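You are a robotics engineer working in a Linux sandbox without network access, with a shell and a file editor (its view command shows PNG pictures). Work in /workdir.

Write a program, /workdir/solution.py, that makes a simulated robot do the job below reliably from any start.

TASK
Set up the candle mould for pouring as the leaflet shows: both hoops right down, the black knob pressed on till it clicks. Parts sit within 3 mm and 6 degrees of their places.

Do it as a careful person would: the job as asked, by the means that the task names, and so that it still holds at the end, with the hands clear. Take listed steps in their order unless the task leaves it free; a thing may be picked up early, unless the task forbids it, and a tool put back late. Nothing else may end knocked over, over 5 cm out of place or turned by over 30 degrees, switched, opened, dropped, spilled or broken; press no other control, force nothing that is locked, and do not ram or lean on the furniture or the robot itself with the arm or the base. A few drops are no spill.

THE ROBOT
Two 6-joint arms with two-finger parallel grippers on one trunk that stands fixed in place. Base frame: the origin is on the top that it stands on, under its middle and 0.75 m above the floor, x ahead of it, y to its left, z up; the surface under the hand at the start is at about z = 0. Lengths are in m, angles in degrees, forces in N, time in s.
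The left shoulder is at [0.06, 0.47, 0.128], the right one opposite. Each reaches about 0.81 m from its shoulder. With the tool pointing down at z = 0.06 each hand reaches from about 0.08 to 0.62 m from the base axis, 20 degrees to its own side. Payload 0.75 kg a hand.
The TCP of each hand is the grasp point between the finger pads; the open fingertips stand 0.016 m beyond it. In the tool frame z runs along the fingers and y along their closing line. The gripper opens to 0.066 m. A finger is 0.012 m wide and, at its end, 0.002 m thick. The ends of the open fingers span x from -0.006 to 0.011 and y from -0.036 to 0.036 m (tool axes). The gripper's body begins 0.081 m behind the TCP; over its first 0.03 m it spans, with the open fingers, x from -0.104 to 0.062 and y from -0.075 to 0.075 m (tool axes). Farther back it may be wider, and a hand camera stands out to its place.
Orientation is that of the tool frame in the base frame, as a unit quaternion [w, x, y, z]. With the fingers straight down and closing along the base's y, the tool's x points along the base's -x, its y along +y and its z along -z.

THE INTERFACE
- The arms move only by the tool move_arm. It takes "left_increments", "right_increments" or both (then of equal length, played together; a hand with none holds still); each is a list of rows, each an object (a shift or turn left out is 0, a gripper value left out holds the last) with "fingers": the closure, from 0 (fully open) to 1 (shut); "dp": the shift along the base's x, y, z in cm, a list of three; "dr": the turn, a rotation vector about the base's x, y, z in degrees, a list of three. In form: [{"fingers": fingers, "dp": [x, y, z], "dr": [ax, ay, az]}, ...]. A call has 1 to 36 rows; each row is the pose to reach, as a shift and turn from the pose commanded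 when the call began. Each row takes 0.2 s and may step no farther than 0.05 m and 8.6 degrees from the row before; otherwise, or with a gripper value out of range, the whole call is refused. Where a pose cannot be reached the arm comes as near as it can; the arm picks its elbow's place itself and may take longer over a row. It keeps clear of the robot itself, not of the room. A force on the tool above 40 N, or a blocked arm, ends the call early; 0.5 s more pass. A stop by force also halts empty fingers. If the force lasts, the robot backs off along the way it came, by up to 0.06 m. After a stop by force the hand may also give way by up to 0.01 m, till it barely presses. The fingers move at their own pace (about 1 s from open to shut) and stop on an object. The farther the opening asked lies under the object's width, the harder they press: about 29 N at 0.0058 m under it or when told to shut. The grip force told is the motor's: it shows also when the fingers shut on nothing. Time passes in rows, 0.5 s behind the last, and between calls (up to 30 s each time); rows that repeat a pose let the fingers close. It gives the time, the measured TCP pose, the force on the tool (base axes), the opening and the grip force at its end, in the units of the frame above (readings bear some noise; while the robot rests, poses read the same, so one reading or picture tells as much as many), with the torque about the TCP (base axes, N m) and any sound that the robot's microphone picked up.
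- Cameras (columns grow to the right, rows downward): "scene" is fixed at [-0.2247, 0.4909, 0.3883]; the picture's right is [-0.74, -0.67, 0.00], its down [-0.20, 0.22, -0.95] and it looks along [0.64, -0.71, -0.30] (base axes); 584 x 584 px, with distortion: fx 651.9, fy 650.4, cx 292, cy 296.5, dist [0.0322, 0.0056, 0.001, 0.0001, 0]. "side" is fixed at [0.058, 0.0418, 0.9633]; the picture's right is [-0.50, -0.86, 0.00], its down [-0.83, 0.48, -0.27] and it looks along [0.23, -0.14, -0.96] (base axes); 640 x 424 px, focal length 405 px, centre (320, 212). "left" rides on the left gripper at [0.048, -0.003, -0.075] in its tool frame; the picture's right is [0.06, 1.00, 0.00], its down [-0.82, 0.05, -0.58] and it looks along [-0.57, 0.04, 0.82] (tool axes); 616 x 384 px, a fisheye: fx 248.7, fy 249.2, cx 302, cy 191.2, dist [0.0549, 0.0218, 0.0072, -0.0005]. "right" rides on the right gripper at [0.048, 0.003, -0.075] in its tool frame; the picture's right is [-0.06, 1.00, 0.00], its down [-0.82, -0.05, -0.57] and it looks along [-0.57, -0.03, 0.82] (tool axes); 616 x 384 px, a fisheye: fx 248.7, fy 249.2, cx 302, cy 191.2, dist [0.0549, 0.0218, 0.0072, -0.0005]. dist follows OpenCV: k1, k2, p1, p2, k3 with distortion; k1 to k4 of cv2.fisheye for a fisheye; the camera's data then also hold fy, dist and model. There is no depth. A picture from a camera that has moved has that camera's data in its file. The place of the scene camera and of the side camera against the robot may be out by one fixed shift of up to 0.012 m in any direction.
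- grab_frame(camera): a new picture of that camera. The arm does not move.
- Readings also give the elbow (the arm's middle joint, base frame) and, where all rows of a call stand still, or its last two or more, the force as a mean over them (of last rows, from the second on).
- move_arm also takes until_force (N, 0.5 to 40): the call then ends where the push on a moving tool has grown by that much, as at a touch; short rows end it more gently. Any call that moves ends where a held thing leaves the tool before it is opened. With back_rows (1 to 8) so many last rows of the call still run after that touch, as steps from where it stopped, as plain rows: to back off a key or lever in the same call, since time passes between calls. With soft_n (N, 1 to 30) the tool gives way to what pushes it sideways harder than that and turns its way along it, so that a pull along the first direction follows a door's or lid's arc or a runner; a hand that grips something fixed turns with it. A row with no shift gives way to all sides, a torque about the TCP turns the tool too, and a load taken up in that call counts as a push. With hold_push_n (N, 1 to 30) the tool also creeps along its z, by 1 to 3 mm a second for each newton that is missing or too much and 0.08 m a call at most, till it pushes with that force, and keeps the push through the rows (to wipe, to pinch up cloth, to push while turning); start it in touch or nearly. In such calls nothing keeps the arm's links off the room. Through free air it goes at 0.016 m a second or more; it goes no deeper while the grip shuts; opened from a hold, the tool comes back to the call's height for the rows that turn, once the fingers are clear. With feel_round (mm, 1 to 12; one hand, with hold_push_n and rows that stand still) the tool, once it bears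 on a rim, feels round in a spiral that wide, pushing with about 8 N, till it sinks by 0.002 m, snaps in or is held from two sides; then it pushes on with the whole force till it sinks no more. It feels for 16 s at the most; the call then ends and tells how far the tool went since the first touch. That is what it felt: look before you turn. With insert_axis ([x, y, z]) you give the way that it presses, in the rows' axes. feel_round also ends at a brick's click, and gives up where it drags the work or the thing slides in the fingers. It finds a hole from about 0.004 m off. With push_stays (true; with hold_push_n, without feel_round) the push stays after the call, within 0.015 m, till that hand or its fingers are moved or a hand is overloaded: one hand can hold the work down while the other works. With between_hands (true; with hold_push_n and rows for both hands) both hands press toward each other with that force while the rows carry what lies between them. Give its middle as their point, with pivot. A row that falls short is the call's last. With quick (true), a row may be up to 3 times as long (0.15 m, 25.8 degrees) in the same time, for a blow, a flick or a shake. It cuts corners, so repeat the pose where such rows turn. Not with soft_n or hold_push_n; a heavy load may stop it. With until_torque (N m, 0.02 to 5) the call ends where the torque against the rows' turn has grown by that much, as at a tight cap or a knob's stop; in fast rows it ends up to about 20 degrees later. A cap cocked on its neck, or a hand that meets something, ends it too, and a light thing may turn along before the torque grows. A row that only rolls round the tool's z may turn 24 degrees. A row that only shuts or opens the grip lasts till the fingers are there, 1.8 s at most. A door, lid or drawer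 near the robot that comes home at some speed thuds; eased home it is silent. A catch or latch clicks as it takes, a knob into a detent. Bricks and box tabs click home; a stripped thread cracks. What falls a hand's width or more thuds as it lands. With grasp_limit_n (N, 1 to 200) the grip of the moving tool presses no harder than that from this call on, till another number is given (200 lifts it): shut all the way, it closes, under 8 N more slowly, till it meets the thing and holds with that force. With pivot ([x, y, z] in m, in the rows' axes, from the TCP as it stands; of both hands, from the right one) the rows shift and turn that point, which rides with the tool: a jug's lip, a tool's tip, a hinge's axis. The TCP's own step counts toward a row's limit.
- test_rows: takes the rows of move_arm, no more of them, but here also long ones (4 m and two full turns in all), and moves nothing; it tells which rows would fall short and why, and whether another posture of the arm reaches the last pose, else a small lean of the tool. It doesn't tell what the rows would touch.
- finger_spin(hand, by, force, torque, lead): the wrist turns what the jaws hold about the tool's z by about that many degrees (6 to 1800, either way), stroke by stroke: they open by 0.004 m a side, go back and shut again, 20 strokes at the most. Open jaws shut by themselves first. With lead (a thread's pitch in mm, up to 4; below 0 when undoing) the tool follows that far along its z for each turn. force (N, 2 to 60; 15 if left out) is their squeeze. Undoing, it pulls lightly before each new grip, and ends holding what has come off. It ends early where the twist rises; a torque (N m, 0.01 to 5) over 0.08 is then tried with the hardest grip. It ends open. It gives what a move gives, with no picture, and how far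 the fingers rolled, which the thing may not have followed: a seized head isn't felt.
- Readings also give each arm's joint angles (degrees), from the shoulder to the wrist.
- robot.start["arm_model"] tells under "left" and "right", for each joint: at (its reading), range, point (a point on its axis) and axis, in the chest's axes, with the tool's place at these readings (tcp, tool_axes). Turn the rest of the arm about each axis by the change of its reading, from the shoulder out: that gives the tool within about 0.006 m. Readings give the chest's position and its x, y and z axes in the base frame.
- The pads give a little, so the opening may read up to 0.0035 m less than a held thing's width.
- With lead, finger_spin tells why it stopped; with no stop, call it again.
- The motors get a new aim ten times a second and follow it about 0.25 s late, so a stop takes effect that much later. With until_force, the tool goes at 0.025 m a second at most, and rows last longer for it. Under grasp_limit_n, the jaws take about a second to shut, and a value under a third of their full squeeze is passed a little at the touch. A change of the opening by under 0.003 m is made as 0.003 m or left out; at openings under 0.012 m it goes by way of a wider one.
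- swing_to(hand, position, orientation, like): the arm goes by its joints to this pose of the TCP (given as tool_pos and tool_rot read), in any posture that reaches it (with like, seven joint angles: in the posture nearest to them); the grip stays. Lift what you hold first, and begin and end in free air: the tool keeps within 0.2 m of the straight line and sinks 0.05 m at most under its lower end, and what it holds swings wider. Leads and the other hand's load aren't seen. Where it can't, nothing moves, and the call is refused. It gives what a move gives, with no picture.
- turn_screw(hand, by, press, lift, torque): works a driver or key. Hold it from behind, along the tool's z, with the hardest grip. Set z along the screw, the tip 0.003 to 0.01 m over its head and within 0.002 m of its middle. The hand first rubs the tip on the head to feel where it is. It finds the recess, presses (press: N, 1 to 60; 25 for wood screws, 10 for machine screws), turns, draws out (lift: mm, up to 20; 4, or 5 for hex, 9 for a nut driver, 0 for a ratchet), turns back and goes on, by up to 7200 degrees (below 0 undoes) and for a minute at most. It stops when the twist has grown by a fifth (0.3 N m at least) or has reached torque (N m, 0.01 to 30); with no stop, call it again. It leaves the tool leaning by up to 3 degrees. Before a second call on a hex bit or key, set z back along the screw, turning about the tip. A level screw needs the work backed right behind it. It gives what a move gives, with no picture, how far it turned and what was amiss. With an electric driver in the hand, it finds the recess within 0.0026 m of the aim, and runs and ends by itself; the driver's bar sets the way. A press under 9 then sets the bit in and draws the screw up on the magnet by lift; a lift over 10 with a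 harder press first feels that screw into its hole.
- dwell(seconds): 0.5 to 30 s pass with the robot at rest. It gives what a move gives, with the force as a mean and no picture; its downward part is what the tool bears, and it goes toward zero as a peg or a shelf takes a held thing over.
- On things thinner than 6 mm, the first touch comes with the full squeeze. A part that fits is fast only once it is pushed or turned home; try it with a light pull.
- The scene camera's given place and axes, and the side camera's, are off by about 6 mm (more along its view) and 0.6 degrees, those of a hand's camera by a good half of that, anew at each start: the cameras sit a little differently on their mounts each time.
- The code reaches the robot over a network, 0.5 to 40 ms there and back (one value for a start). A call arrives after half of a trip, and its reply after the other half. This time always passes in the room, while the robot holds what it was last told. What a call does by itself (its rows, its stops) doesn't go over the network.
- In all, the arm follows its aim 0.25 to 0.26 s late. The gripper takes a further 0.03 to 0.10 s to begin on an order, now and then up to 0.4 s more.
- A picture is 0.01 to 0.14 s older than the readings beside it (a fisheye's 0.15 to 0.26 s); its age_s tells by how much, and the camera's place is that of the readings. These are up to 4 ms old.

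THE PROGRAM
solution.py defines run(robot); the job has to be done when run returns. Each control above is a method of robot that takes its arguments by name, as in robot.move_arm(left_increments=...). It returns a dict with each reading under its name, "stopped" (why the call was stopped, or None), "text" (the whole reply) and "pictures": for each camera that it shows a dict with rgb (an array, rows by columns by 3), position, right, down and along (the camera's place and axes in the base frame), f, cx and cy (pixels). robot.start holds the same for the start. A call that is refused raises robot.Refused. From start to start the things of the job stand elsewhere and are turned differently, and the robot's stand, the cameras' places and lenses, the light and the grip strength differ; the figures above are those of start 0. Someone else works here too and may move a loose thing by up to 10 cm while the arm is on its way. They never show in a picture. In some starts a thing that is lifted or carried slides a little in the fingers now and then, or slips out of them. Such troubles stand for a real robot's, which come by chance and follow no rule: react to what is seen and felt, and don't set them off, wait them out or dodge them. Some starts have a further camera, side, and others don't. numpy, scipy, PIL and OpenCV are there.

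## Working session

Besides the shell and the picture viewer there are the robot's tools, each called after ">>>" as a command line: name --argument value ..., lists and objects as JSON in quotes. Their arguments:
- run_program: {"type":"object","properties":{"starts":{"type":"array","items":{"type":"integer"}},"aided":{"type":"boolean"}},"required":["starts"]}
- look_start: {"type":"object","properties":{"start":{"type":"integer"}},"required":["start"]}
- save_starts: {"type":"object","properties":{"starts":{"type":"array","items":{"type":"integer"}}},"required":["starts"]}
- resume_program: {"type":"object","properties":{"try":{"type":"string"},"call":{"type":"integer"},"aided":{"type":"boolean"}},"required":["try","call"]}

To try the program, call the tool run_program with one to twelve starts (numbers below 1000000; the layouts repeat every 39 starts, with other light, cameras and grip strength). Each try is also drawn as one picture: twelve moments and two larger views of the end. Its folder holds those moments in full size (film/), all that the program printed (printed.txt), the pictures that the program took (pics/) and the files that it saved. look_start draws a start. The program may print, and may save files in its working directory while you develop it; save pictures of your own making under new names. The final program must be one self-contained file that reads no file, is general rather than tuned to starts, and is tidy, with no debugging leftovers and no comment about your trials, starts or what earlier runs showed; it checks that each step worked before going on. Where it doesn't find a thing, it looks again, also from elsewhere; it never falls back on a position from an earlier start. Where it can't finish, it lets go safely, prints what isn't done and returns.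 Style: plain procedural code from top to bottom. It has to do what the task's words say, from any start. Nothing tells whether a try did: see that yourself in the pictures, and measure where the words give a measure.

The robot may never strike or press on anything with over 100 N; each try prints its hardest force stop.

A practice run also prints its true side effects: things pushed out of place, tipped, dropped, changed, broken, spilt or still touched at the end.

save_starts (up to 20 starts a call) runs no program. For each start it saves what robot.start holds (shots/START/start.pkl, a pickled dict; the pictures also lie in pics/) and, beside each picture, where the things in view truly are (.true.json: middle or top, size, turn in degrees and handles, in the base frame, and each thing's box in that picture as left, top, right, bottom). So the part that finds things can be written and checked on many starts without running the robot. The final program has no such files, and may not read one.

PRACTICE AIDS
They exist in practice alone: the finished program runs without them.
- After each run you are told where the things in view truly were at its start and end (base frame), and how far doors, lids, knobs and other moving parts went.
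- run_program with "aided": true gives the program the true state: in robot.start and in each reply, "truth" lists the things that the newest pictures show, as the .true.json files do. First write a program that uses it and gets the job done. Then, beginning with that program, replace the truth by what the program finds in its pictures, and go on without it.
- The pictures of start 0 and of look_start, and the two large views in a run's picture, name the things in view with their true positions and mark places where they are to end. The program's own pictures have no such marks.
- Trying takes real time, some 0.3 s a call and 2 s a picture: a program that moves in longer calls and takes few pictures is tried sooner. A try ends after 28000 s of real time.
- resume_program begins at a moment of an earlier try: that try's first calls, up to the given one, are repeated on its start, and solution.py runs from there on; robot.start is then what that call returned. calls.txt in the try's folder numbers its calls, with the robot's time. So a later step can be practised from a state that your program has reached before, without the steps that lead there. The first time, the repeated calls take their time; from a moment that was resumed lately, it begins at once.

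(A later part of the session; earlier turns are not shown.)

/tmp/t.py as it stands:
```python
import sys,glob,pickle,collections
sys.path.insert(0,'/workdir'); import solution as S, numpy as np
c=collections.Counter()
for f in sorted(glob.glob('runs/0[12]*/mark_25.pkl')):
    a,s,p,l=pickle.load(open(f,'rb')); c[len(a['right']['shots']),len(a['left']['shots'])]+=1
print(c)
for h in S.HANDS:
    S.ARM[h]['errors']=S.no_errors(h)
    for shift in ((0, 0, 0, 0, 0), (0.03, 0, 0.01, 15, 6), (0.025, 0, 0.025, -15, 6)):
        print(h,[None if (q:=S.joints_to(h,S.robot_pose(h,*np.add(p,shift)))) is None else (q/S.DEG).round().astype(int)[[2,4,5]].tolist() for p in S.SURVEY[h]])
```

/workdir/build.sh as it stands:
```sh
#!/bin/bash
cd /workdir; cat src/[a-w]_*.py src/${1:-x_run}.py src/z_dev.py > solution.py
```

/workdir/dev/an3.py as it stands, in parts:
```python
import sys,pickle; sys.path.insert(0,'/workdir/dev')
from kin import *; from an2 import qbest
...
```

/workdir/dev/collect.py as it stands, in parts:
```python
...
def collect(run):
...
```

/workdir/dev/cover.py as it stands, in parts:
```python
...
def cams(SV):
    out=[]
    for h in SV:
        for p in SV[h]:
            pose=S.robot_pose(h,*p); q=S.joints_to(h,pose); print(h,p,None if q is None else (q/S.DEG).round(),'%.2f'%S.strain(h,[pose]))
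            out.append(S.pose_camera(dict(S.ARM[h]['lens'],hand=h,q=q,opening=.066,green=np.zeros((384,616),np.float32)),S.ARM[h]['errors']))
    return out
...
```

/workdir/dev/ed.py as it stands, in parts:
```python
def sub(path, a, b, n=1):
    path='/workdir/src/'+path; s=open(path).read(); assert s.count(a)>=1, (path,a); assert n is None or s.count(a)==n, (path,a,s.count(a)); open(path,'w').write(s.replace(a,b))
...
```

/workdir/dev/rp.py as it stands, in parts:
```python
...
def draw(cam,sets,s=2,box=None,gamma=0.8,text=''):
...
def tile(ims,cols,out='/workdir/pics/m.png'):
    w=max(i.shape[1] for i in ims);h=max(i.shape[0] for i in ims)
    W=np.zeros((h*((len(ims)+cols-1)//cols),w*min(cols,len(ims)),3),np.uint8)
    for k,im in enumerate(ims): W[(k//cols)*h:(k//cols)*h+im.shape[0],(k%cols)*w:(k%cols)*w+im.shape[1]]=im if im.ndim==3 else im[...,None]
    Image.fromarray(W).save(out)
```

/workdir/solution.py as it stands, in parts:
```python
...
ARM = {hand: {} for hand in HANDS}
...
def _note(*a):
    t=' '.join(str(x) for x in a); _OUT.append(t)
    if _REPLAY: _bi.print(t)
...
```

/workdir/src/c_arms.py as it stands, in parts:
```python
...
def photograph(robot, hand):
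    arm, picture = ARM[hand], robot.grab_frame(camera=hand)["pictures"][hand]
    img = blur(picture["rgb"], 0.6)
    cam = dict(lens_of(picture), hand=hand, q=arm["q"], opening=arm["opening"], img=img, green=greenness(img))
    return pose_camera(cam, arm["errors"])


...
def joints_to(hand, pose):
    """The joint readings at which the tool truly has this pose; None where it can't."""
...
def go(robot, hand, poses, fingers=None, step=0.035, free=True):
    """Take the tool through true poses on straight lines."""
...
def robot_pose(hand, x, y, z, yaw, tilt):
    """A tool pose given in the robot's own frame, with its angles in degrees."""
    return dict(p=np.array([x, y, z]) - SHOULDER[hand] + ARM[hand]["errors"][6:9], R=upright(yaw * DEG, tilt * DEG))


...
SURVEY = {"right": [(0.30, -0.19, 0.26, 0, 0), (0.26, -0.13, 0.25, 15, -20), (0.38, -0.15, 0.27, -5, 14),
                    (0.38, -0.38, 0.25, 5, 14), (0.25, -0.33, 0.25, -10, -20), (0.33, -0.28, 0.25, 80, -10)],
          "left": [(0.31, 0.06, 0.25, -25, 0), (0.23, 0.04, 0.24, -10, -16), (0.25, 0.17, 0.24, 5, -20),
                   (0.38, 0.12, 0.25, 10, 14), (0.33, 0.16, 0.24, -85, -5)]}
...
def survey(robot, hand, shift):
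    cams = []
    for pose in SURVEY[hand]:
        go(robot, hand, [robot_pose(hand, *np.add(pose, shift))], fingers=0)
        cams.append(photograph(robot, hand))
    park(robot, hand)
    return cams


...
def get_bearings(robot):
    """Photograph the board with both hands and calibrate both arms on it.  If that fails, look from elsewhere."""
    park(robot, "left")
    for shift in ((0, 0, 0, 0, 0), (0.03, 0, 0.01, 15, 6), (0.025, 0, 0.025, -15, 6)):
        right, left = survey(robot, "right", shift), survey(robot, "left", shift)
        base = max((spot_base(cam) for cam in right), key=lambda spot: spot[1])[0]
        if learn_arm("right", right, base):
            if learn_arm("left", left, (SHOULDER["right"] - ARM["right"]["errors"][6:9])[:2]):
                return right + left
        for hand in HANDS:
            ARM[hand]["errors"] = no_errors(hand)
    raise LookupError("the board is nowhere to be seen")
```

>>> run_program --starts '[109,111,112,113,114,115,116,117,118,123,126,127]'

```text
start 109: the program ran to its end; ended at 151 s after 65 calls; force stops 0; side effects: none; picture: runs/023_start109/film.png
truly, at the start (base frame, m): wick pin middle [0.291, 0.023, 0.087], turned 87.0 degrees; mould half middle [0.189, -0.029, 0.059], turned 111.0 degrees; mould half middle [0.2, -0.131, 0.059], turned -81.0 degrees; large hoop middle [0.181, -0.218, 0.017], turned 76.0 degrees; small hoop middle [0.191, -0.366, 0.017], turned 157.0 degrees; pouring collar middle [0.44, -0.147, 0.023], turned -110.0 degrees; centring bar middle [0.353, -0.443, 0.016], turned 93.0 degrees; wick knob middle [0.319, 0.144, 0.02], turned 29.0 degrees; tea towel middle [0.372, 0.45, 0.003], its own corners [[0.486, 0.617, 0.001], [0.481, 0.615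, 0.003], [0.482, 0.609, 0.004], [0.482, 0.604, 0.006]], 26% lying open; mould base middle [0.315, -0.165, 0.022], turned -90.0 degrees; ball finial middle [0.41, -0.21, 0.672], turned -90.0 degrees; heart pane middle [0.575, -0.412, 0.705], turned 0.0 degrees; mould kit board middle [0.335, -0.165, 0.011], turned -90.0 degrees; heart pane middle [0.575, -0.372, 0.705], turned 0.0 degrees
truly, at the end (base frame, m): wick pin middle [0.291, 0.023, 0.087], turned 87.0 degrees; mould half middle [0.189, -0.029, 0.059], turned 111.0 degrees; mould half middle [0.2, -0.131, 0.059], turned -81.0 degrees; large hoop middle [0.181, -0.218, 0.017], turned 76.0 degrees; small hoop middle [0.191, -0.366, 0.017], turned 157.0 degrees; pouring collar middle [0.44, -0.147, 0.023], turned -110.0 degrees; centring bar middle [0.353, -0.443, 0.016], turned 93.0 degrees; wick knob middle [0.319, 0.144, 0.02], turned 29.0 degrees; tea towel middle [0.372, 0.45, 0.003], its own corners [[0.486, 0.617, 0.001], [0.481, 0.615, 0.003], [0.482, 0.609, 0.004], [0.482, 0.604, 0.006]], 26% lying open; mould base middle [0.315, -0.165, 0.022], turned -90.0 degrees; mould kit board middle [0.335, -0.165, 0.011], turned -90.0 degrees
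[64] pin: the left hand can't reach [0.255 0.04  0.265]
[65] Not done: pin, first half, second half, large hoop, small hoop, collar, bar, knob

start 111: the program ran to its end; ended at 154 s after 65 calls; force stops 0; side effects: none; picture: runs/023_start111/film.png
truly, at the start (base frame, m): wick pin middle [0.483, -0.155, 0.087], turned 139.0 degrees; mould half middle [0.232, 0.012, 0.059], turned -144.0 degrees; mould half middle [0.299, 0.028, 0.059], turned 18.0 degrees; large hoop middle [0.256, -0.248, 0.017], turned -160.0 degrees; small hoop middle [0.247, -0.396, 0.017], turned 160.0 degrees; pouring collar middle [0.514, -0.249, 0.023], turned -84.0 degrees; centring bar middle [0.374, -0.445, 0.016], turned -137.0 degrees; wick knob middle [0.468, 0.122, 0.02], turned -114.0 degrees; tea towel middle [0.422, 0.45, 0.003], its own corners [[0.536, 0.617, 0.001], [0.531, 0.615, 0.003], [0.532, 0.608, 0.004], [0.532, 0.604, 0.006]], 26% lying open; mould base middle [0.365, -0.165, 0.022], turned -90.0 degrees; mould kit board middle [0.385, -0.165, 0.011], turned -90.0 degrees; thumb nut middle [0.515, -0.395, 0.667], turned -90.0 degrees; thumb nut middle [0.515, -0.34, 0.667], turned -90.0 degrees; thumb nut middle [0.515, -0.285, 0.667], turned -90.0 degrees; ball finial middle [0.46, -0.21, 0.672], turned -90.0 degrees
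truly, at the end (base frame, m): wick pin middle [0.483, -0.155, 0.087], turned 139.0 degrees; mould half middle [0.232, 0.012, 0.059], turned -144.0 degrees; mould half middle [0.299, 0.028, 0.059], turned 18.0 degrees; large hoop middle [0.256, -0.248, 0.017], turned -160.0 degrees; small hoop middle [0.247, -0.396, 0.017], turned 160.0 degrees; pouring collar middle [0.514, -0.249, 0.023], turned -84.0 degrees; centring bar middle [0.374, -0.445, 0.016], turned -137.0 degrees; wick knob middle [0.468, 0.122, 0.02], turned -114.0 degrees; tea towel middle [0.422, 0.45, 0.003], its own corners [[0.536, 0.617, 0.001], [0.531, 0.615, 0.003], [0.532, 0.608, 0.004], [0.532, 0.604, 0.006]], 26% lying open; mould base middle [0.365, -0.165, 0.022], turned -90.0 degrees; mould kit board middle [0.385, -0.165, 0.011], turned -90.0 degrees
[64] pin: the left hand can't reach [0.255 0.04  0.265]
[65] Not done: pin, first half, second half, large hoop, small hoop, collar, bar, knob

start 112: the program ran to its end; ended at 153 s after 65 calls; force stops 0; side effects: none; picture: runs/023_start112/film.png
truly, at the start (base frame, m): wick pin middle [0.473, -0.091, 0.087], turned -162.0 degrees; mould half middle [0.251, -0.075, 0.059], turned 119.0 degrees; mould half middle [0.279, 0.181, 0.059], turned 0.0 degrees; large hoop middle [0.27, -0.239, 0.017], turned -145.0 degrees; small hoop middle [0.276, -0.357, 0.017], turned -169.0 degrees; pouring collar middle [0.491, 0.082, 0.023], turned 172.0 degrees; centring bar middle [0.449, -0.395, 0.016], turned -115.0 degrees; wick knob middle [0.405, 0.149, 0.02], turned 166.0 degrees; mould base middle [0.365, -0.115, 0.022], turned -90.0 degrees; mould kit board middle [0.385, -0.115, 0.011], turned -90.0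 degrees; mould leaflet middle [0.67, -0.115, 0.133], turned -90.0 degrees; lantern kit board middle [0.575, -0.115, 0.662], turned -90.0 degrees
truly, at the end (base frame, m): wick pin middle [0.473, -0.091, 0.087], turned -162.0 degrees; mould half middle [0.251, -0.075, 0.059], turned 119.0 degrees; mould half middle [0.279, 0.181, 0.059], turned 0.0 degrees; large hoop middle [0.27, -0.239, 0.017], turned -145.0 degrees; small hoop middle [0.276, -0.357, 0.017], turned -169.0 degrees; pouring collar middle [0.491, 0.082, 0.023], turned 172.0 degrees; centring bar middle [0.449, -0.395, 0.016], turned -115.0 degrees; wick knob middle [0.405, 0.149, 0.02], turned 166.0 degrees; tea towel middle [0.421, 0.5, 0.003], its own corners [[0.536, 0.667, 0.001], [0.531, 0.665, 0.003], [0.532, 0.659, 0.004], [0.532, 0.654, 0.006]], 26% lying open
[64] pin: the left hand can't reach [0.255 0.04  0.265]
[65] Not done: pin, first half, second half, large hoop, small hoop, collar, bar, knob

start 113: the program ran to its end; ended at 152 s after 65 calls; force stops 0; side effects: none; picture: runs/023_start113/film.png
truly, at the start (base frame, m): wick pin middle [0.485, -0.016, 0.087], turned 8.0 degrees; mould half middle [0.328, 0.061, 0.059], turned -93.0 degrees; mould half middle [0.256, -0.072, 0.059], turned 92.0 degrees; large hoop middle [0.307, -0.303, 0.017], turned -112.0 degrees; small hoop middle [0.302, -0.424, 0.017], turned -27.0 degrees; pouring collar middle [0.484, -0.106, 0.023], turned 50.0 degrees; centring bar middle [0.467, -0.392, 0.016], turned -125.0 degrees; wick knob middle [0.387, 0.122, 0.02], turned -81.0 degrees; tea towel middle [0.422, 0.5, 0.003], its own corners [[0.536, 0.667, 0.001], [0.531, 0.665, 0.003], [0.532, 0.658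, 0.004], [0.532, 0.654, 0.006]], 26% lying open; mould base middle [0.365, -0.115, 0.022], turned -90.0 degrees; mould kit board middle [0.385, -0.115, 0.011], turned -90.0 degrees; mould leaflet middle [0.67, -0.115, 0.133], turned -90.0 degrees
truly, at the end (base frame, m): wick pin middle [0.485, -0.016, 0.087], turned 8.0 degrees; mould half middle [0.328, 0.061, 0.059], turned -93.0 degrees; mould half middle [0.256, -0.072, 0.059], turned 92.0 degrees; large hoop middle [0.307, -0.303, 0.017], turned -112.0 degrees; small hoop middle [0.302, -0.424, 0.017], turned -27.0 degrees; pouring collar middle [0.484, -0.106, 0.023], turned 50.0 degrees; centring bar middle [0.467, -0.392, 0.016], turned -125.0 degrees; wick knob middle [0.387, 0.122, 0.02], turned -81.0 degrees; tea towel middle [0.422, 0.5, 0.003], its own corners [[0.536, 0.667, 0.001], [0.531, 0.665, 0.003], [0.532, 0.658, 0.004], [0.532, 0.654, 0.006]], 26% lying open
[64] pin: the left hand can't reach [0.255 0.04  0.265]
[65] Not done: pin, first half, second half, large hoop, small hoop, collar, bar, knob

start 114: the program ran to its end; ended at 152 s after 65 calls; force stops 0; side effects: none; picture: runs/023_start114/film.png
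truly, at the start (base frame, m): wick pin middle [0.379, -0.268, 0.087], turned 180.0 degrees; mould half middle [0.26, 0.089, 0.059], turned 34.0 degrees; mould half middle [0.25, 0.023, 0.059], turned 91.0 degrees; large hoop middle [0.301, -0.218, 0.017], turned 76.0 degrees; small hoop middle [0.304, -0.387, 0.017], turned 85.0 degrees; pouring collar middle [0.497, -0.236, 0.023], turned -62.0 degrees; centring bar middle [0.475, -0.394, 0.016], turned -113.0 degrees; wick knob middle [0.464, 0.172, 0.02], turned -149.0 degrees; tea towel middle [0.422, 0.5, 0.003], its own corners [[0.536, 0.667, 0.001], [0.531, 0.665, 0.003], [0.532, 0.658, 0.004], [0.532, 0.654, 0.006]], 26% lying open; mould base middle [0.365, -0.115, 0.022], turned -90.0 degrees; mould kit board middle [0.385, -0.115, 0.011], turned -90.0 degrees
truly, at the end (base frame, m): wick pin middle [0.379, -0.268, 0.087], turned 180.0 degrees; mould half middle [0.26, 0.089, 0.059], turned 34.0 degrees; mould half middle [0.25, 0.023, 0.059], turned 91.0 degrees; large hoop middle [0.301, -0.218, 0.017], turned 76.0 degrees; small hoop middle [0.304, -0.387, 0.017], turned 85.0 degrees; pouring collar middle [0.497, -0.236, 0.023], turned -62.0 degrees; centring bar middle [0.475, -0.394, 0.016], turned -113.0 degrees; wick knob middle [0.464, 0.172, 0.02], turned -149.0 degrees; tea towel middle [0.422, 0.5, 0.003], its own corners [[0.536, 0.667, 0.001], [0.531, 0.665, 0.003], [0.532, 0.658, 0.004], [0.532, 0.654, 0.006]], 26% lying open
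[64] pin: the left hand can't reach [0.255 0.04  0.265]
[65] Not done: pin, first half, second half, large hoop, small hoop, collar, bar, knob

start 115: the program ran to its end; ended at 154 s after 65 calls; force stops 0; side effects: none; picture: runs/023_start115/film.png
truly, at the start (base frame, m): wick pin middle [0.362, -0.024, 0.087], turned 100.0 degrees; mould half middle [0.229, 0.077, 0.059], turned 121.0 degrees; mould half middle [0.278, 0.149, 0.059], turned 87.0 degrees; large hoop middle [0.248, -0.179, 0.017], turned 83.0 degrees; small hoop middle [0.322, -0.296, 0.017], turned 138.0 degrees; pouring collar middle [0.484, -0.064, 0.023], turned 61.0 degrees; centring bar middle [0.442, -0.36, 0.016], turned 88.0 degrees; wick knob middle [0.358, 0.158, 0.02], turned 14.0 degrees; mould base middle [0.365, -0.115, 0.022], turned -90.0 degrees; mould kit board middle [0.385, -0.115, 0.011], turned -90.0 degrees; mould leaflet middle [0.67, -0.115, 0.133], turned -90.0 degrees
truly, at the end (base frame, m): wick pin middle [0.362, -0.024, 0.087], turned 100.0 degrees; mould half middle [0.229, 0.077, 0.059], turned 121.0 degrees; mould half middle [0.278, 0.149, 0.059], turned 87.0 degrees; large hoop middle [0.248, -0.179, 0.017], turned 83.0 degrees; small hoop middle [0.322, -0.296, 0.017], turned 138.0 degrees; pouring collar middle [0.484, -0.064, 0.023], turned 61.0 degrees; centring bar middle [0.442, -0.36, 0.016], turned 88.0 degrees; wick knob middle [0.358, 0.158, 0.02], turned 14.0 degrees; tea towel middle [0.421, 0.5, 0.003], its own corners [[0.536, 0.667, 0.001], [0.531, 0.665, 0.003], [0.532, 0.659, 0.004], [0.532, 0.654, 0.006]], 26% lying open
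[64] pin: the left hand can't reach [0.255 0.04  0.265]
[65] Not done: pin, first half, second half, large hoop, small hoop, collar, bar, knob

start 116: the program ran to its end; ended at 154 s after 65 calls; force stops 0; side effects: none; picture: runs/023_start116/film.png
truly, at the start (base frame, m): wick pin middle [0.437, 0.104, 0.087], turned 81.0 degrees; mould half middle [0.233, 0.118, 0.059], turned -156.0 degrees; mould half middle [0.233, 0.049, 0.059], turned -140.0 degrees; large hoop middle [0.279, -0.243, 0.017], turned -168.0 degrees; small hoop middle [0.262, -0.326, 0.017], turned 117.0 degrees; pouring collar middle [0.438, -0.265, 0.023], turned -128.0 degrees; centring bar middle [0.384, -0.366, 0.02], turned 50.0 degrees; wick knob middle [0.465, 0.209, 0.02], turned -80.0 degrees; mould base middle [0.365, -0.115, 0.022], turned -90.0 degrees; mould kit board middle [0.385, -0.115, 0.011], turned -90.0 degrees; mould leaflet middle [0.668, -0.125, 0.133], turned -90.0 degrees
truly, at the end (base frame, m): wick pin middle [0.437, 0.104, 0.087], turned 81.0 degrees; mould half middle [0.233, 0.118, 0.059], turned -156.0 degrees; mould half middle [0.233, 0.049, 0.059], turned -140.0 degrees; large hoop middle [0.279, -0.243, 0.017], turned -168.0 degrees; small hoop middle [0.262, -0.326, 0.017], turned 117.0 degrees; pouring collar middle [0.438, -0.265, 0.023], turned -128.0 degrees; centring bar middle [0.384, -0.366, 0.02], turned 50.0 degrees; wick knob middle [0.465, 0.209, 0.02], turned -80.0 degrees; tea towel middle [0.422, 0.5, 0.003], its own corners [[0.536, 0.667, 0.001], [0.531, 0.665, 0.003], [0.532, 0.658, 0.004], [0.532, 0.654, 0.006]], 26% lying open
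[64] pin: the left hand can't reach [0.255 0.04  0.265]
[65] Not done: pin, first half, second half, large hoop, small hoop, collar, bar, knob

start 117: the program ran to its end; ended at 152 s after 65 calls; force stops 0; side effects: none; picture: runs/023_start117/film.png
truly, at the start (base frame, m): wick pin middle [0.486, -0.127, 0.087], turned 5.0 degrees; mould half middle [0.293, 0.003, 0.059], turned -43.0 degrees; mould half middle [0.254, 0.129, 0.059], turned -46.0 degrees; large hoop middle [0.222, -0.214, 0.017], turned 58.0 degrees; small hoop middle [0.319, -0.229, 0.017], turned 72.0 degrees; pouring collar middle [0.499, -0.246, 0.023], turned 115.0 degrees; centring bar middle [0.448, -0.342, 0.016], turned -111.0 degrees; wick knob middle [0.396, 0.182, 0.02], turned 13.0 degrees; tea towel middle [0.421, 0.5, 0.003], its own corners [[0.536, 0.667, 0.001], [0.531, 0.665, 0.003], [0.532, 0.659, 0.004], [0.532, 0.654, 0.006]], 26% lying open; mould base middle [0.365, -0.115, 0.022], turned -90.0 degrees; mould kit board middle [0.385, -0.115, 0.011], turned -90.0 degrees; mould leaflet middle [0.669, -0.105, 0.133], turned -91.0 degrees
truly, at the end (base frame, m): wick pin middle [0.486, -0.127, 0.087], turned 5.0 degrees; mould half middle [0.293, 0.003, 0.059], turned -43.0 degrees; mould half middle [0.254, 0.129, 0.059], turned -46.0 degrees; large hoop middle [0.222, -0.214, 0.017], turned 58.0 degrees; small hoop middle [0.319, -0.229, 0.017], turned 72.0 degrees; pouring collar middle [0.499, -0.246, 0.023], turned 115.0 degrees; centring bar middle [0.448, -0.342, 0.016], turned -111.0 degrees; wick knob middle [0.396, 0.182, 0.02], turned 13.0 degrees; tea towel middle [0.421, 0.5, 0.003], its own corners [[0.536, 0.667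, 0.001], [0.531, 0.665, 0.003], [0.532, 0.659, 0.004], [0.532, 0.654, 0.006]], 26% lying open
[64] pin: the left hand can't reach [0.255 0.04  0.265]
[65] Not done: pin, first half, second half, large hoop, small hoop, collar, bar, knob

start 118: the program ran to its end; ended at 151 s after 65 calls; force stops 0; side effects: none; picture: runs/023_start118/film.png
truly, at the start (base frame, m): wick pin middle [0.43, -0.009, 0.087], turned -45.0 degrees; mould half middle [0.286, 0.07, 0.059], turned -8.0 degrees; mould half middle [0.196, -0.203, 0.059], turned 141.0 degrees; large hoop middle [0.198, -0.299, 0.017], turned -140.0 degrees; small hoop middle [0.176, -0.39, 0.017], turned -95.0 degrees; pouring collar middle [0.436, -0.23, 0.023], turned -32.0 degrees; centring bar middle [0.436, -0.467, 0.016], turned -50.0 degrees; wick knob middle [0.407, 0.062, 0.02], turned -43.0 degrees; tea towel middle [0.372, 0.4, 0.003], its own corners [[0.486, 0.567, 0.001], [0.481, 0.565, 0.003], [0.482, 0.558, 0.004], [0.482, 0.554, 0.006]], 26% lying open; mould base middle [0.315, -0.215, 0.022], turned -90.0 degrees; mould kit board middle [0.335, -0.215, 0.011], turned -90.0 degrees; mould leaflet middle [0.62, -0.215, 0.133], turned -90.0 degrees; folded pink t-shirt middle [0.542, 0.545, 0.681], turned -89.0 degrees; lantern kit board middle [0.525, -0.215, 0.662], turned -90.0 degrees
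truly, at the end (base frame, m): wick pin middle [0.43, -0.009, 0.087], turned -45.0 degrees; mould half middle [0.286, 0.07, 0.059], turned -8.0 degrees; mould half middle [0.196, -0.203, 0.059], turned 141.0 degrees; large hoop middle [0.198, -0.299, 0.017], turned -140.0 degrees; small hoop middle [0.176, -0.39, 0.017], turned -95.0 degrees; pouring collar middle [0.436, -0.23, 0.023], turned -32.0 degrees; centring bar middle [0.436, -0.467, 0.016], turned -50.0 degrees; wick knob middle [0.407, 0.062, 0.02], turned -43.0 degrees; tea towel middle [0.372, 0.4, 0.003], its own corners [[0.486, 0.567, 0.001], [0.481, 0.565, 0.003], [0.482, 0.558, 0.004], [0.482, 0.554, 0.006]], 26% lying open; mould base middle [0.315, -0.215, 0.022], turned -90.0 degrees; mould kit board middle [0.335, -0.215, 0.011], turned -90.0 degrees
[64] pin: the left hand can't reach [0.255 0.04  0.265]
[65] Not done: pin, first half, second half, large hoop, small hoop, collar, bar, knob

start 123: the program ran to its end; ended at 154 s after 65 calls; force stops 0; side effects: none; picture: runs/023_start123/film.png
truly, at the start (base frame, m): wick pin middle [0.521, 0.016, 0.087], turned 25.0 degrees; mould half middle [0.318, 0.17, 0.059], turned 142.0 degrees; mould half middle [0.233, 0.002, 0.059], turned -101.0 degrees; large hoop middle [0.237, -0.302, 0.017], turned 91.0 degrees; small hoop middle [0.314, -0.362, 0.017], turned 179.0 degrees; pouring collar middle [0.51, -0.229, 0.023], turned -155.0 degrees; centring bar middle [0.408, -0.423, 0.016], turned 145.0 degrees; wick knob middle [0.413, 0.146, 0.02], turned -54.0 degrees; mould base middle [0.365, -0.115, 0.022], turned -90.0 degrees; mould kit board middle [0.385, -0.115, 0.011], turned -90.0 degrees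; mould leaflet middle [0.67, -0.115, 0.133], turned -90.0 degrees
truly, at the end (base frame, m): wick pin middle [0.521, 0.016, 0.087], turned 25.0 degrees; mould half middle [0.318, 0.17, 0.059], turned 142.0 degrees; mould half middle [0.233, 0.002, 0.059], turned -101.0 degrees; large hoop middle [0.237, -0.302, 0.017], turned 91.0 degrees; small hoop middle [0.314, -0.362, 0.017], turned 179.0 degrees; pouring collar middle [0.51, -0.229, 0.023], turned -155.0 degrees; centring bar middle [0.408, -0.423, 0.016], turned 145.0 degrees; wick knob middle [0.413, 0.146, 0.02], turned -54.0 degrees; tea towel middle [0.422, 0.5, 0.003], its own corners [[0.536, 0.667, 0.001], [0.531, 0.665, 0.003], [0.532, 0.658, 0.004], [0.532, 0.654, 0.006]], 26% lying open
[64] pin: the left hand can't reach [0.255 0.04  0.265]
[65] Not done: pin, first half, second half, large hoop, small hoop, collar, bar, knob

start 126: the program ran to its end; ended at 155 s after 65 calls; force stops 0; side effects: none; picture: runs/023_start126/film.png
truly, at the start (base frame, m): wick pin middle [0.474, -0.029, 0.087], turned 27.0 degrees; mould half middle [0.17, -0.085, 0.059], turned -40.0 degrees; mould half middle [0.21, 0.151, 0.059], turned -57.0 degrees; large hoop middle [0.186, -0.308, 0.017], turned 107.0 degrees; small hoop middle [0.298, -0.421, 0.017], turned -40.0 degrees; pouring collar middle [0.442, -0.266, 0.023], turned -56.0 degrees; centring bar middle [0.365, -0.34, 0.023], turned -90.0 degrees; wick knob middle [0.357, 0.128, 0.02], turned 82.0 degrees; mould base middle [0.315, -0.115, 0.022], turned -90.0 degrees; mould kit board middle [0.335, -0.115, 0.011], turned -90.0 degrees; mould leaflet middle [0.62, -0.115, 0.133], turned -90.0 degrees
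truly, at the end (base frame, m): wick pin middle [0.474, -0.029, 0.087], turned 27.0 degrees; mould half middle [0.17, -0.085, 0.059], turned -40.0 degrees; mould half middle [0.21, 0.151, 0.059], turned -57.0 degrees; large hoop middle [0.186, -0.308, 0.017], turned 107.0 degrees; small hoop middle [0.298, -0.421, 0.017], turned -40.0 degrees; pouring collar middle [0.442, -0.266, 0.023], turned -56.0 degrees; centring bar middle [0.365, -0.34, 0.023], turned -90.0 degrees; wick knob middle [0.357, 0.128, 0.02], turned 82.0 degrees; tea towel middle [0.372, 0.5, 0.003], its own corners [[0.486, 0.667, 0.001], [0.481, 0.665, 0.003], [0.482, 0.658, 0.004], [0.482, 0.654, 0.006]], 26% lying open; mould base middle [0.315, -0.115, 0.022], turned -90.0 degrees
[64] pin: the left hand can't reach [0.255 0.04  0.265]
[65] Not done: pin, first half, second half, large hoop, small hoop, collar, bar, knob

start 127: the program ran to its end; ended at 153 s after 65 calls; force stops 0; side effects: none; picture: runs/023_start127/film.png
truly, at the start (base frame, m): wick pin middle [0.36, 0.107, 0.087], turned 40.0 degrees; mould half middle [0.267, 0.096, 0.059], turned 179.0 degrees; mould half middle [0.26, -0.17, 0.059], turned -138.0 degrees; large hoop middle [0.247, -0.251, 0.017], turned -62.0 degrees; small hoop middle [0.319, -0.396, 0.017], turned -42.0 degrees; pouring collar middle [0.504, -0.294, 0.023], turned -173.0 degrees; centring bar middle [0.487, -0.407, 0.016], turned -19.0 degrees; wick knob middle [0.429, 0.167, 0.02], turned 12.0 degrees; tea towel middle [0.421, 0.5, 0.003], its own corners [[0.536, 0.667, 0.001], [0.531, 0.665, 0.003], [0.532, 0.659, 0.004], [0.532, 0.654, 0.006]], 26% lying open; mould base middle [0.365, -0.115, 0.022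], turned -90.0 degrees; mould kit board middle [0.385, -0.115, 0.011], turned -90.0 degrees
truly, at the end (base frame, m): wick pin middle [0.36, 0.107, 0.087], turned 40.0 degrees; mould half middle [0.267, 0.096, 0.059], turned 179.0 degrees; mould half middle [0.26, -0.17, 0.059], turned -138.0 degrees; large hoop middle [0.247, -0.251, 0.017], turned -62.0 degrees; small hoop middle [0.319, -0.396, 0.017], turned -42.0 degrees; pouring collar middle [0.504, -0.294, 0.023], turned -173.0 degrees; centring bar middle [0.487, -0.407, 0.016], turned -19.0 degrees; wick knob middle [0.429, 0.167, 0.02], turned 12.0 degrees; tea towel middle [0.421, 0.5, 0.003], its own corners [[0.536, 0.667, 0.001], [0.531, 0.665, 0.003], [0.532, 0.659, 0.004], [0.532, 0.654, 0.006]], 26% lying open
[64] pin: the left hand can't reach [0.255 0.04  0.265]
[65] Not done: pin, first half, second half, large hoop, small hoop, collar, bar, knob
```

```bash
cd /workdir; grep -h learn runs/023*/notes.txt | sort | uniq -c; cat > /tmp/e.py <<'EOF'
import sys; sys.path.insert(0,'/workdir/dev')
from ed import *
sub('c_arms.py','''    for pose in SURVEY[hand]:
        go(robot, hand, [robot_pose(hand, *np.add(pose, shift))], fingers=0)
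        cams.append(photograph(robot, hand))
''','''    for pose in (robot_pose(hand, *np.add(pose, shift)) for pose in SURVEY[hand]):
        if joints_to(hand, pose) is not None:
            go(robot, hand, [pose], fingers=0)
            cams.append(photograph(robot, hand))
''')
EOF
python3 /tmp/e.py;  sed -i 's/(0.025, 0, 0.025, -15, 6))/(0.02, 0, 0, -15, 10))/' src/c_arms.py /tmp/t.py; ./build.sh; python3 /tmp/t.py | tail -6
```

```text
     24 learn right True 6
left [[46, 106, -34], [45, 114, -58], [82, 103, -56], [61, 93, -61], [70, 100, 35]]
left [[42, 105, -46], [43, 111, -69], [80, 100, -69], [49, 100, -73], [67, 98, 24]]
left [[57, 92, -18], [47, 109, -41], [80, 101, -42], [70, 79, -49], [74, 92, 55]]
right [[81, 97, 49], [64, 113, 42], [65, 93, 54], [102, 78, 13], [103, 107, 38], [87, 101, -42]]
right [[79, 93, 32], [57, 116, 25], [66, 86, 37], [100, 73, -7], [96, 107, 24], [83, 98, -61]]
right [[82, 92, 66], [69, 104, 55], [64, 92, 70], [105, 70, 34], [104, 99, 53], [89, 94, -32]]
```

```bash
cd /workdir; ./build.sh; cat >> solution.py <<'EOF'

# dev: the left arm's first (and on some starts second) survey counts as failed
_la=learn_arm; _N=[0]
def learn_arm(hand,cams,base):
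    ok=_la(hand,cams,base); _N[0]+=hand=='left'; _note('learn',hand,ok,len(ARM[hand]['shots']))
    return ok and (hand=='right' or _N[0]>(1 if base[1]<-0.14 else 2))
EOF
```

```text
(no output)
```

>>> run_program --starts '[109,112]'

```text
start 109: the program ran to its end; ended at 564 s after 251 calls; force stops 0; side effects: none; picture: runs/024_start109/film.png
truly, at the start (base frame, m): wick pin middle [0.291, 0.023, 0.087], turned 87.0 degrees; mould half middle [0.189, -0.029, 0.059], turned 111.0 degrees; mould half middle [0.2, -0.131, 0.059], turned -81.0 degrees; large hoop middle [0.181, -0.218, 0.017], turned 76.0 degrees; small hoop middle [0.191, -0.366, 0.017], turned 157.0 degrees; pouring collar middle [0.44, -0.147, 0.023], turned -110.0 degrees; centring bar middle [0.353, -0.443, 0.016], turned 93.0 degrees; wick knob middle [0.319, 0.144, 0.02], turned 29.0 degrees; tea towel middle [0.372, 0.45, 0.003], its own corners [[0.486, 0.617, 0.001], [0.481, 0.615, 0.003], [0.482, 0.609, 0.004], [0.482, 0.604, 0.006]], 26% lying open; mould base middle [0.315, -0.165, 0.022], turned -90.0 degrees; ball finial middle [0.41, -0.21, 0.672], turned -90.0 degrees; heart pane middle [0.575, -0.412, 0.705], turned 0.0 degrees; mould kit board middle [0.335, -0.165, 0.011], turned -90.0 degrees; heart pane middle [0.575, -0.372, 0.705], turned 0.0 degrees
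truly, at the end (base frame, m): wick pin middle [0.315, -0.165, 0.093], turned 72.0 degrees; mould half middle [0.315, -0.153, 0.075], turned 91.0 degrees; mould half middle [0.315, -0.176, 0.075], turned -89.0 degrees; large hoop middle [0.315, -0.165, 0.043], turned 32.0 degrees; small hoop middle [0.315, -0.165, 0.095], turned 138.0 degrees; pouring collar middle [0.315, -0.166, 0.127], turned -110.0 degrees; centring bar middle [0.315, -0.165, 0.148], turned 90.0 degrees; wick knob middle [0.315, -0.165, 0.168], turned -16.0 degrees; tea towel middle [0.372, 0.45, 0.003], its own corners [[0.486, 0.617, 0.001], [0.481, 0.615, 0.003], [0.482, 0.609, 0.004], [0.482, 0.604, 0.006]], 26% lying open; mould base middle [0.315, -0.165, 0.022], turned -90.0 degrees; mould kit board middle [0.335, -0.165, 0.011], turned -90.0 degrees
[140] small hoop: it isn't where it was
[251] The mould is set up.

start 112: the program ran to its end; ended at 674 s after 293 calls; force stops 0; side effects: none; picture: runs/024_start112/film.png
truly, at the start (base frame, m): wick pin middle [0.473, -0.091, 0.087], turned -162.0 degrees; mould half middle [0.251, -0.075, 0.059], turned 119.0 degrees; mould half middle [0.279, 0.181, 0.059], turned 0.0 degrees; large hoop middle [0.27, -0.239, 0.017], turned -145.0 degrees; small hoop middle [0.276, -0.357, 0.017], turned -169.0 degrees; pouring collar middle [0.491, 0.082, 0.023], turned 172.0 degrees; centring bar middle [0.449, -0.395, 0.016], turned -115.0 degrees; wick knob middle [0.405, 0.149, 0.02], turned 166.0 degrees; mould base middle [0.365, -0.115, 0.022], turned -90.0 degrees; mould kit board middle [0.385, -0.115, 0.011], turned -90.0 degrees; mould leaflet middle [0.67, -0.115, 0.133], turned -90.0 degrees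; lantern kit board middle [0.575, -0.115, 0.662], turned -90.0 degrees
truly, at the end (base frame, m): wick pin middle [0.365, -0.115, 0.093], turned -160.0 degrees; mould half middle [0.366, -0.103, 0.075], turned 89.0 degrees; mould half middle [0.365, -0.126, 0.075], turned -90.0 degrees; large hoop middle [0.365, -0.115, 0.043], turned -146.0 degrees; small hoop middle [0.366, -0.115, 0.095], turned -158.0 degrees; pouring collar middle [0.366, -0.115, 0.127], turned 172.0 degrees; centring bar middle [0.364, -0.115, 0.148], turned -90.0 degrees; wick knob middle [0.365, -0.115, 0.168], turned 136.0 degrees; tea towel middle [0.421, 0.5, 0.003], its own corners [[0.536, 0.667, 0.001], [0.531, 0.665, 0.003], [0.532, 0.659, 0.004], [0.532, 0.654, 0.006]], 26% lying open
[293] The mould is set up.
```

```bash
cd /workdir; grep -n -B6 -A14 "isn't where" runs/022_start87/notes.txt | cut -c1-150; sed -n 1,22p runs/022_start91/notes.txt | cut -c1-150
```

```text
12-  foot 12.5 (2.7 3.3 17.4) [0.9, 0.3, 4.0]
13-== pin (call 45, pic 14)
14-  judge pic16 pin 0.49/241 (0.3 0.2 14.9) moved (0.3 0.3 -0.1) (-0.2 0.1 0.0)
15-== first half (call 49, pic 16)
16-  take first half 3.07 left tilt 0 open 56 pinch (8.0 0.0 90.0) (-61.6 500.0 2.0)
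17-  fit pic17 first half 0.16/46 (-60.7 499.8 1.3) moved (1.0 -0.2 -0.7) (-0.8 -0.5 0.1)
18:!! first half: it isn't where it was
19-== first half (call 52, pic 17)
20-  register pic19 0.73/91 (-0.5 -2.5 -3.0)
21-== first half (call 83, pic 31)
22-  take first half 0.15 right tilt 0 open 56 pinch (8.0 0.0 90.0) (-153.8 36.9 9.1)
23-  fit pic32 first half 0.42/115 (-153.7 37.2 9.4) moved (0.0 0.3 0.3) (0.1 0.2 -2.2)
24-  fit pic33 first half 0.44/153 (-153.7 37.2 9.5) moved (0.0 0.1 0.1) (0.1 -0.0 1.2)
25-  settle 0 (-0.3 0.1 0.4)
26-  shut 40.5
27-== first half (call 89, pic 33)
28-  held pic34 first half 0.45/140 at (0.2 -58.4 46.8) change (1.4 -0.4 0.0) (0.1 0.4 -0.7)
29-  held pic35 first half 0.48/148 at (-1.2 -9.1 42.6) change (-0.5 -0.3 0.2) (0.2 -0.4 1.3)
30-  settle 4 (-0.1 -0.1 -0.3)
31-  foot 30 (0.6 -0.7 30.0) [0.2, -1.1, -2.0]
32-  foot 22.5 (0.9 0.8 25.0) [-0.3, -0.6, 1.3]
--
130-  held pic72 knob 0.66/68 at (-119.8 119.3 29.6) change (0.3 -0.0 -0.3) (0.4 0.1 -0.0)
131-  settle 1 (-0.7 -0.9 0.2)
132-  foot put (-119.7 120.0 9.9) [0.9, 0.8, 1.3]
133-== knob (call 244, pic 72)
134-  take knob 0.03 right tilt 0 open 34 pinch (0.0 0.0 12.0) (-119.7 120.0 9.0)
135-  fit pic73 knob 0.00/0 (-119.6 120.0 9.0) moved (0.1 -0.0 0.0) (-0.0 -0.0 -0.0)
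136:!! knob: it isn't where it was
137-== knob (call 248, pic 73)
138-== knob (call 254, pic 75)
139-  take knob 0.22 right tilt 0 open 34 pinch (0.0 0.0 12.0) (-87.6 65.0 9.0)
140-  fit pic76 knob 0.80/87 (-87.9 64.7 9.3) moved (-0.3 -0.3 0.3) (0.0 0.0 0.0)
141-  fit pic77 knob 0.74/114 (-88.0 64.5 9.6) moved (-0.1 -0.2 0.4) (0.1 0.0 0.0)
142-  settle 0 (0.0 0.2 0.2)
143-  shut 18.9
144-== knob (call 260, pic 77)
145-  held pic78 knob 0.63/65 at (0.7 0.2 186.7) change (-0.3 -0.0 -0.0) (0.4 -0.1 0.0)
146-  settle 1 (-0.1 -0.6 -0.1)
147-  foot 165 (0.5 1.0 165.4) [0.8, 2.0, 1.3]
148-  foot 156 (0.5 0.9 158.5) [0.1, 0.9, 2.9]
149-  call 266 ['heard: snap']
150-  foot 152 (0.6 1.0 157.2) [-0.7, -0.6, 3.3]
== pin (call 25, pic 11)
  take pin 1.42 right tilt 30 open 34 pinch (0.0 0.0 82.1) (104.0 177.0 9.1)
  fit pic12 pin 0.56/147 (103.6 176.8 9.5) moved (-0.4 -0.2 0.4) (-0.0 0.1 -0.0)
  fit pic13 pin 0.65/302 (103.6 176.8 9.6) moved (-0.1 -0.0 0.1) (-0.3 0.2 0.0)
  settle 2 (-0.4 0.4 -2.4)
  shut 5.0
== pin (call 34, pic 13)
  held pic14 pin 0.66/279 at (-0.2 -1.7 46.8) change (-0.1 -0.1 -2.0) (-0.0 1.0 0.0)
  settle 3 (0.3 -0.1 0.9)
  foot dip (-0.8 -0.9 20.4) [0.2, 1.4, -1.3]
  foot 12.5 (3.0 2.8 18.5) [-0.3, -1.2, 3.0]
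  held pic15 pin 0.65/276 at (-3.2 -2.6 29.2) change (2.0 -0.4 -1.5) (0.2 1.4 -0.2)
  settle 6 (-0.1 -0.0 0.1)
  foot dip (2.0 2.3 27.5) [-2.5, -1.3, 2.4]
  held pic16 pin 0.57/248 at (-0.6 -0.2 29.9) change (1.6 0.1 -0.5) (-0.0 1.6 0.0)
  settle 6 (0.0 0.3 0.1)
  foot dip (-0.4 -0.6 20.0) [-0.1, -2.3, -1.8]
  foot 12.5 (1.1 2.2 17.2) [1.6, 1.4, 4.3]
== pin (call 62, pic 16)
  judge pic18 pin 0.51/250 (0.5 0.4 15.4) moved (0.1 0.5 0.4) (-0.2 0.1 0.0)
== first half (call 66, pic 18)
  take first half 0.55 right tilt 0 open 56 pinch (8.0 0.0 90.0) (-126.0 31.1 9.0)
```

```bash
cd /workdir; ./build.sh; cat dev/t17.py; cat dev/show.py
```

```text
"""t17.py RUN:name[:pic,pic]  -> run find() and list the candidates"""
from collect import *
import time
S=load(); ims=[]
def hook(tag,*a):
    if tag=='candidate': p=a[2]; print('   floor %.0f lean %.0f score %.2f fit %.2f/%.0f'%(a[3]*1e3,a[4],a[1],p['fit'],p['support']),(S.middle(p)*1e3).round(),p['R'][:,2]) if p['fit']>.25 else 0
S._HOOK[:]=[hook]
for a in sys.argv[1:]:
    run,name,*pics=a.split(':'); D=collect(run); name=name.replace('_',' ')
    if pics:
        pics=list(map(int,pics[0].split(','))); state(S,D['looks'][pics[0]]); cams=[full(S,D,D['looks'][p]['cam'],p) for p in pics]
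    else:
        cams=survey(S,D); S.PARTS.clear(); S.SCENE.update(board=S.body(S.BOARD),base=S.body(S.BASE))
        for h in S.HANDS: S.ARM[h]['holds']=None
    t=time.time(); print(a); ok=S.find(cams,name); print('  ->',ok,'%.1fs'%(time.time()-t))
    if ok:
        b=S.PARTS[name]; cam=S.watching(cams,S.middle(b))[0]; u,v=S.project(cam,S.middle(b)).astype(int); u=np.clip(u,100,516); v=np.clip(v,90,294)
        ims.append(draw(cam,[(S.seen_edges(cam,b,S.surroundings(None,name))['uv'],(255,0,255))],2.2,(u-100,v-90,u+100,v+90),text=a[4:]))
if ims: tile(ims,4)
"""show.py RUN:pic,pic ... [z] [raw]"""
from collect import *
S=load(); ims=[]
for a in sys.argv[1:]:
    if ':' not in a: continue
    run,pics=a.split(':'); D=collect(run)
    for p in map(int,pics.split(',')):
        es=[e for e in D['events'] if e['pic']==p]; sets=[]
        if es:
            e=es[-1]; state(S,e); cam=full(S,D,e['cam'],p)
            if 'raw' not in sys.argv: sets=[(S.seen_edges(cam,e['part'],S.surroundings(cam,e['part'].get('name')))['uv'],(255,0,255)),(S.seen_edges(cam,S.body(S.BOARD+S.BASE),S.things(cam))['uv'],(0,255,255))]
        else: cam=dict(img=D['rgb'][p-1].astype(np.float32))
        ims.append(draw(cam,sets,2.2 if 'z' in sys.argv else 1,(175,0,435,220) if 'z' in sys.argv else None,text=f'{run[4:]} {p}'))
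tile(ims,3)
```

```bash
cd /workdir/dev; cat collect.py; python3 t17.py 022_start87:first_half; python3 - <<'EOF'
from collect import *
D=collect('022_start87')
ims=[draw(dict(img=D['rgb'][p-1].astype(np.float32)),[],1,text=str(p)) for p in (2,5,8,9,17,32)]
tile(ims,2,'/workdir/pics/m2.png')
EOF
```

```text
"""Replay runs with their own solution.py and store every picture with the state at that time."""
from rp import *
import copy,io,contextlib
def collect(run):
    out=f'/workdir/runs/{run}/cams.pkl'
    if os.path.exists(out): return pickle.load(open(out,'rb'))
    S=load(f'/workdir/runs/{run}/solution.py'); D=dict(events=[],survey=None)
    def slim(cam): return {k:v for k,v in cam.items() if k not in('img','green','looks','grain','free')}
    def hook(tag,*a):
        if tag in('fit','held','judge'): D['events'].append(dict(tag=tag,pic=S._npic(),cam=slim(a[0]),part=a[1],was=a[2],PARTS=dict(S.PARTS),SCENE=dict(S.SCENE),holds={h:S.ARM[h]['holds'] for h in S.HANDS}))
    D['looks']={}; lk=S.look
    def l(robot,hand):
        c=lk(robot,hand); D['looks'][S._npic()]=dict(cam=slim(c),PARTS=dict(S.PARTS),SCENE=dict(S.SCENE),holds={h:S.ARM[h]['holds'] for h in S.HANDS}); return c
    S.look=l
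    gb=S.get_bearings
    def g(robot):
        c=gb(robot); D['survey']=[slim(x) for x in c]; return c
    S.get_bearings=g; S._HOOK.append(hook); F=Fake(run)
    with contextlib.redirect_stdout(io.StringIO()):
        try: S.run(F)
        except End: pass
    D['rgb']=[list(r['pictures'].values())[0]['rgb'] for n,k,r in F.L if n=='grab_frame']
    pickle.dump(D,open(out,'wb')); return D
def full(S,D,cam,pic):
    img=S.blur(D['rgb'][pic-1],0.6); return dict(cam,img=img,green=S.greenness(img))
def survey(S,D): return [full(S,D,c,i+1) for i,c in enumerate(D['survey'])]
def state(S,e):
    S.PARTS.clear(); S.PARTS.update(e['PARTS']); S.SCENE.update(e['SCENE'])
    for h in S.HANDS: S.ARM[h]['holds']=e['holds'][h]
if __name__=='__main__':
    from multiprocessing import Pool
    def f(r): collect(r); return r
    with Pool(2) as p: print(p.map(f,sys.argv[1:]))
022_start87:first_half
   floor 9 lean 0 score 0.61 fit 0.41/197 [-111.  277.   59.] [-0.  0.  1.]
   floor 9 lean 0 score 0.38 fit 0.41/215 [-154.   38.   59.] [-0.  0.  1.]
  -> True 6.0s
```

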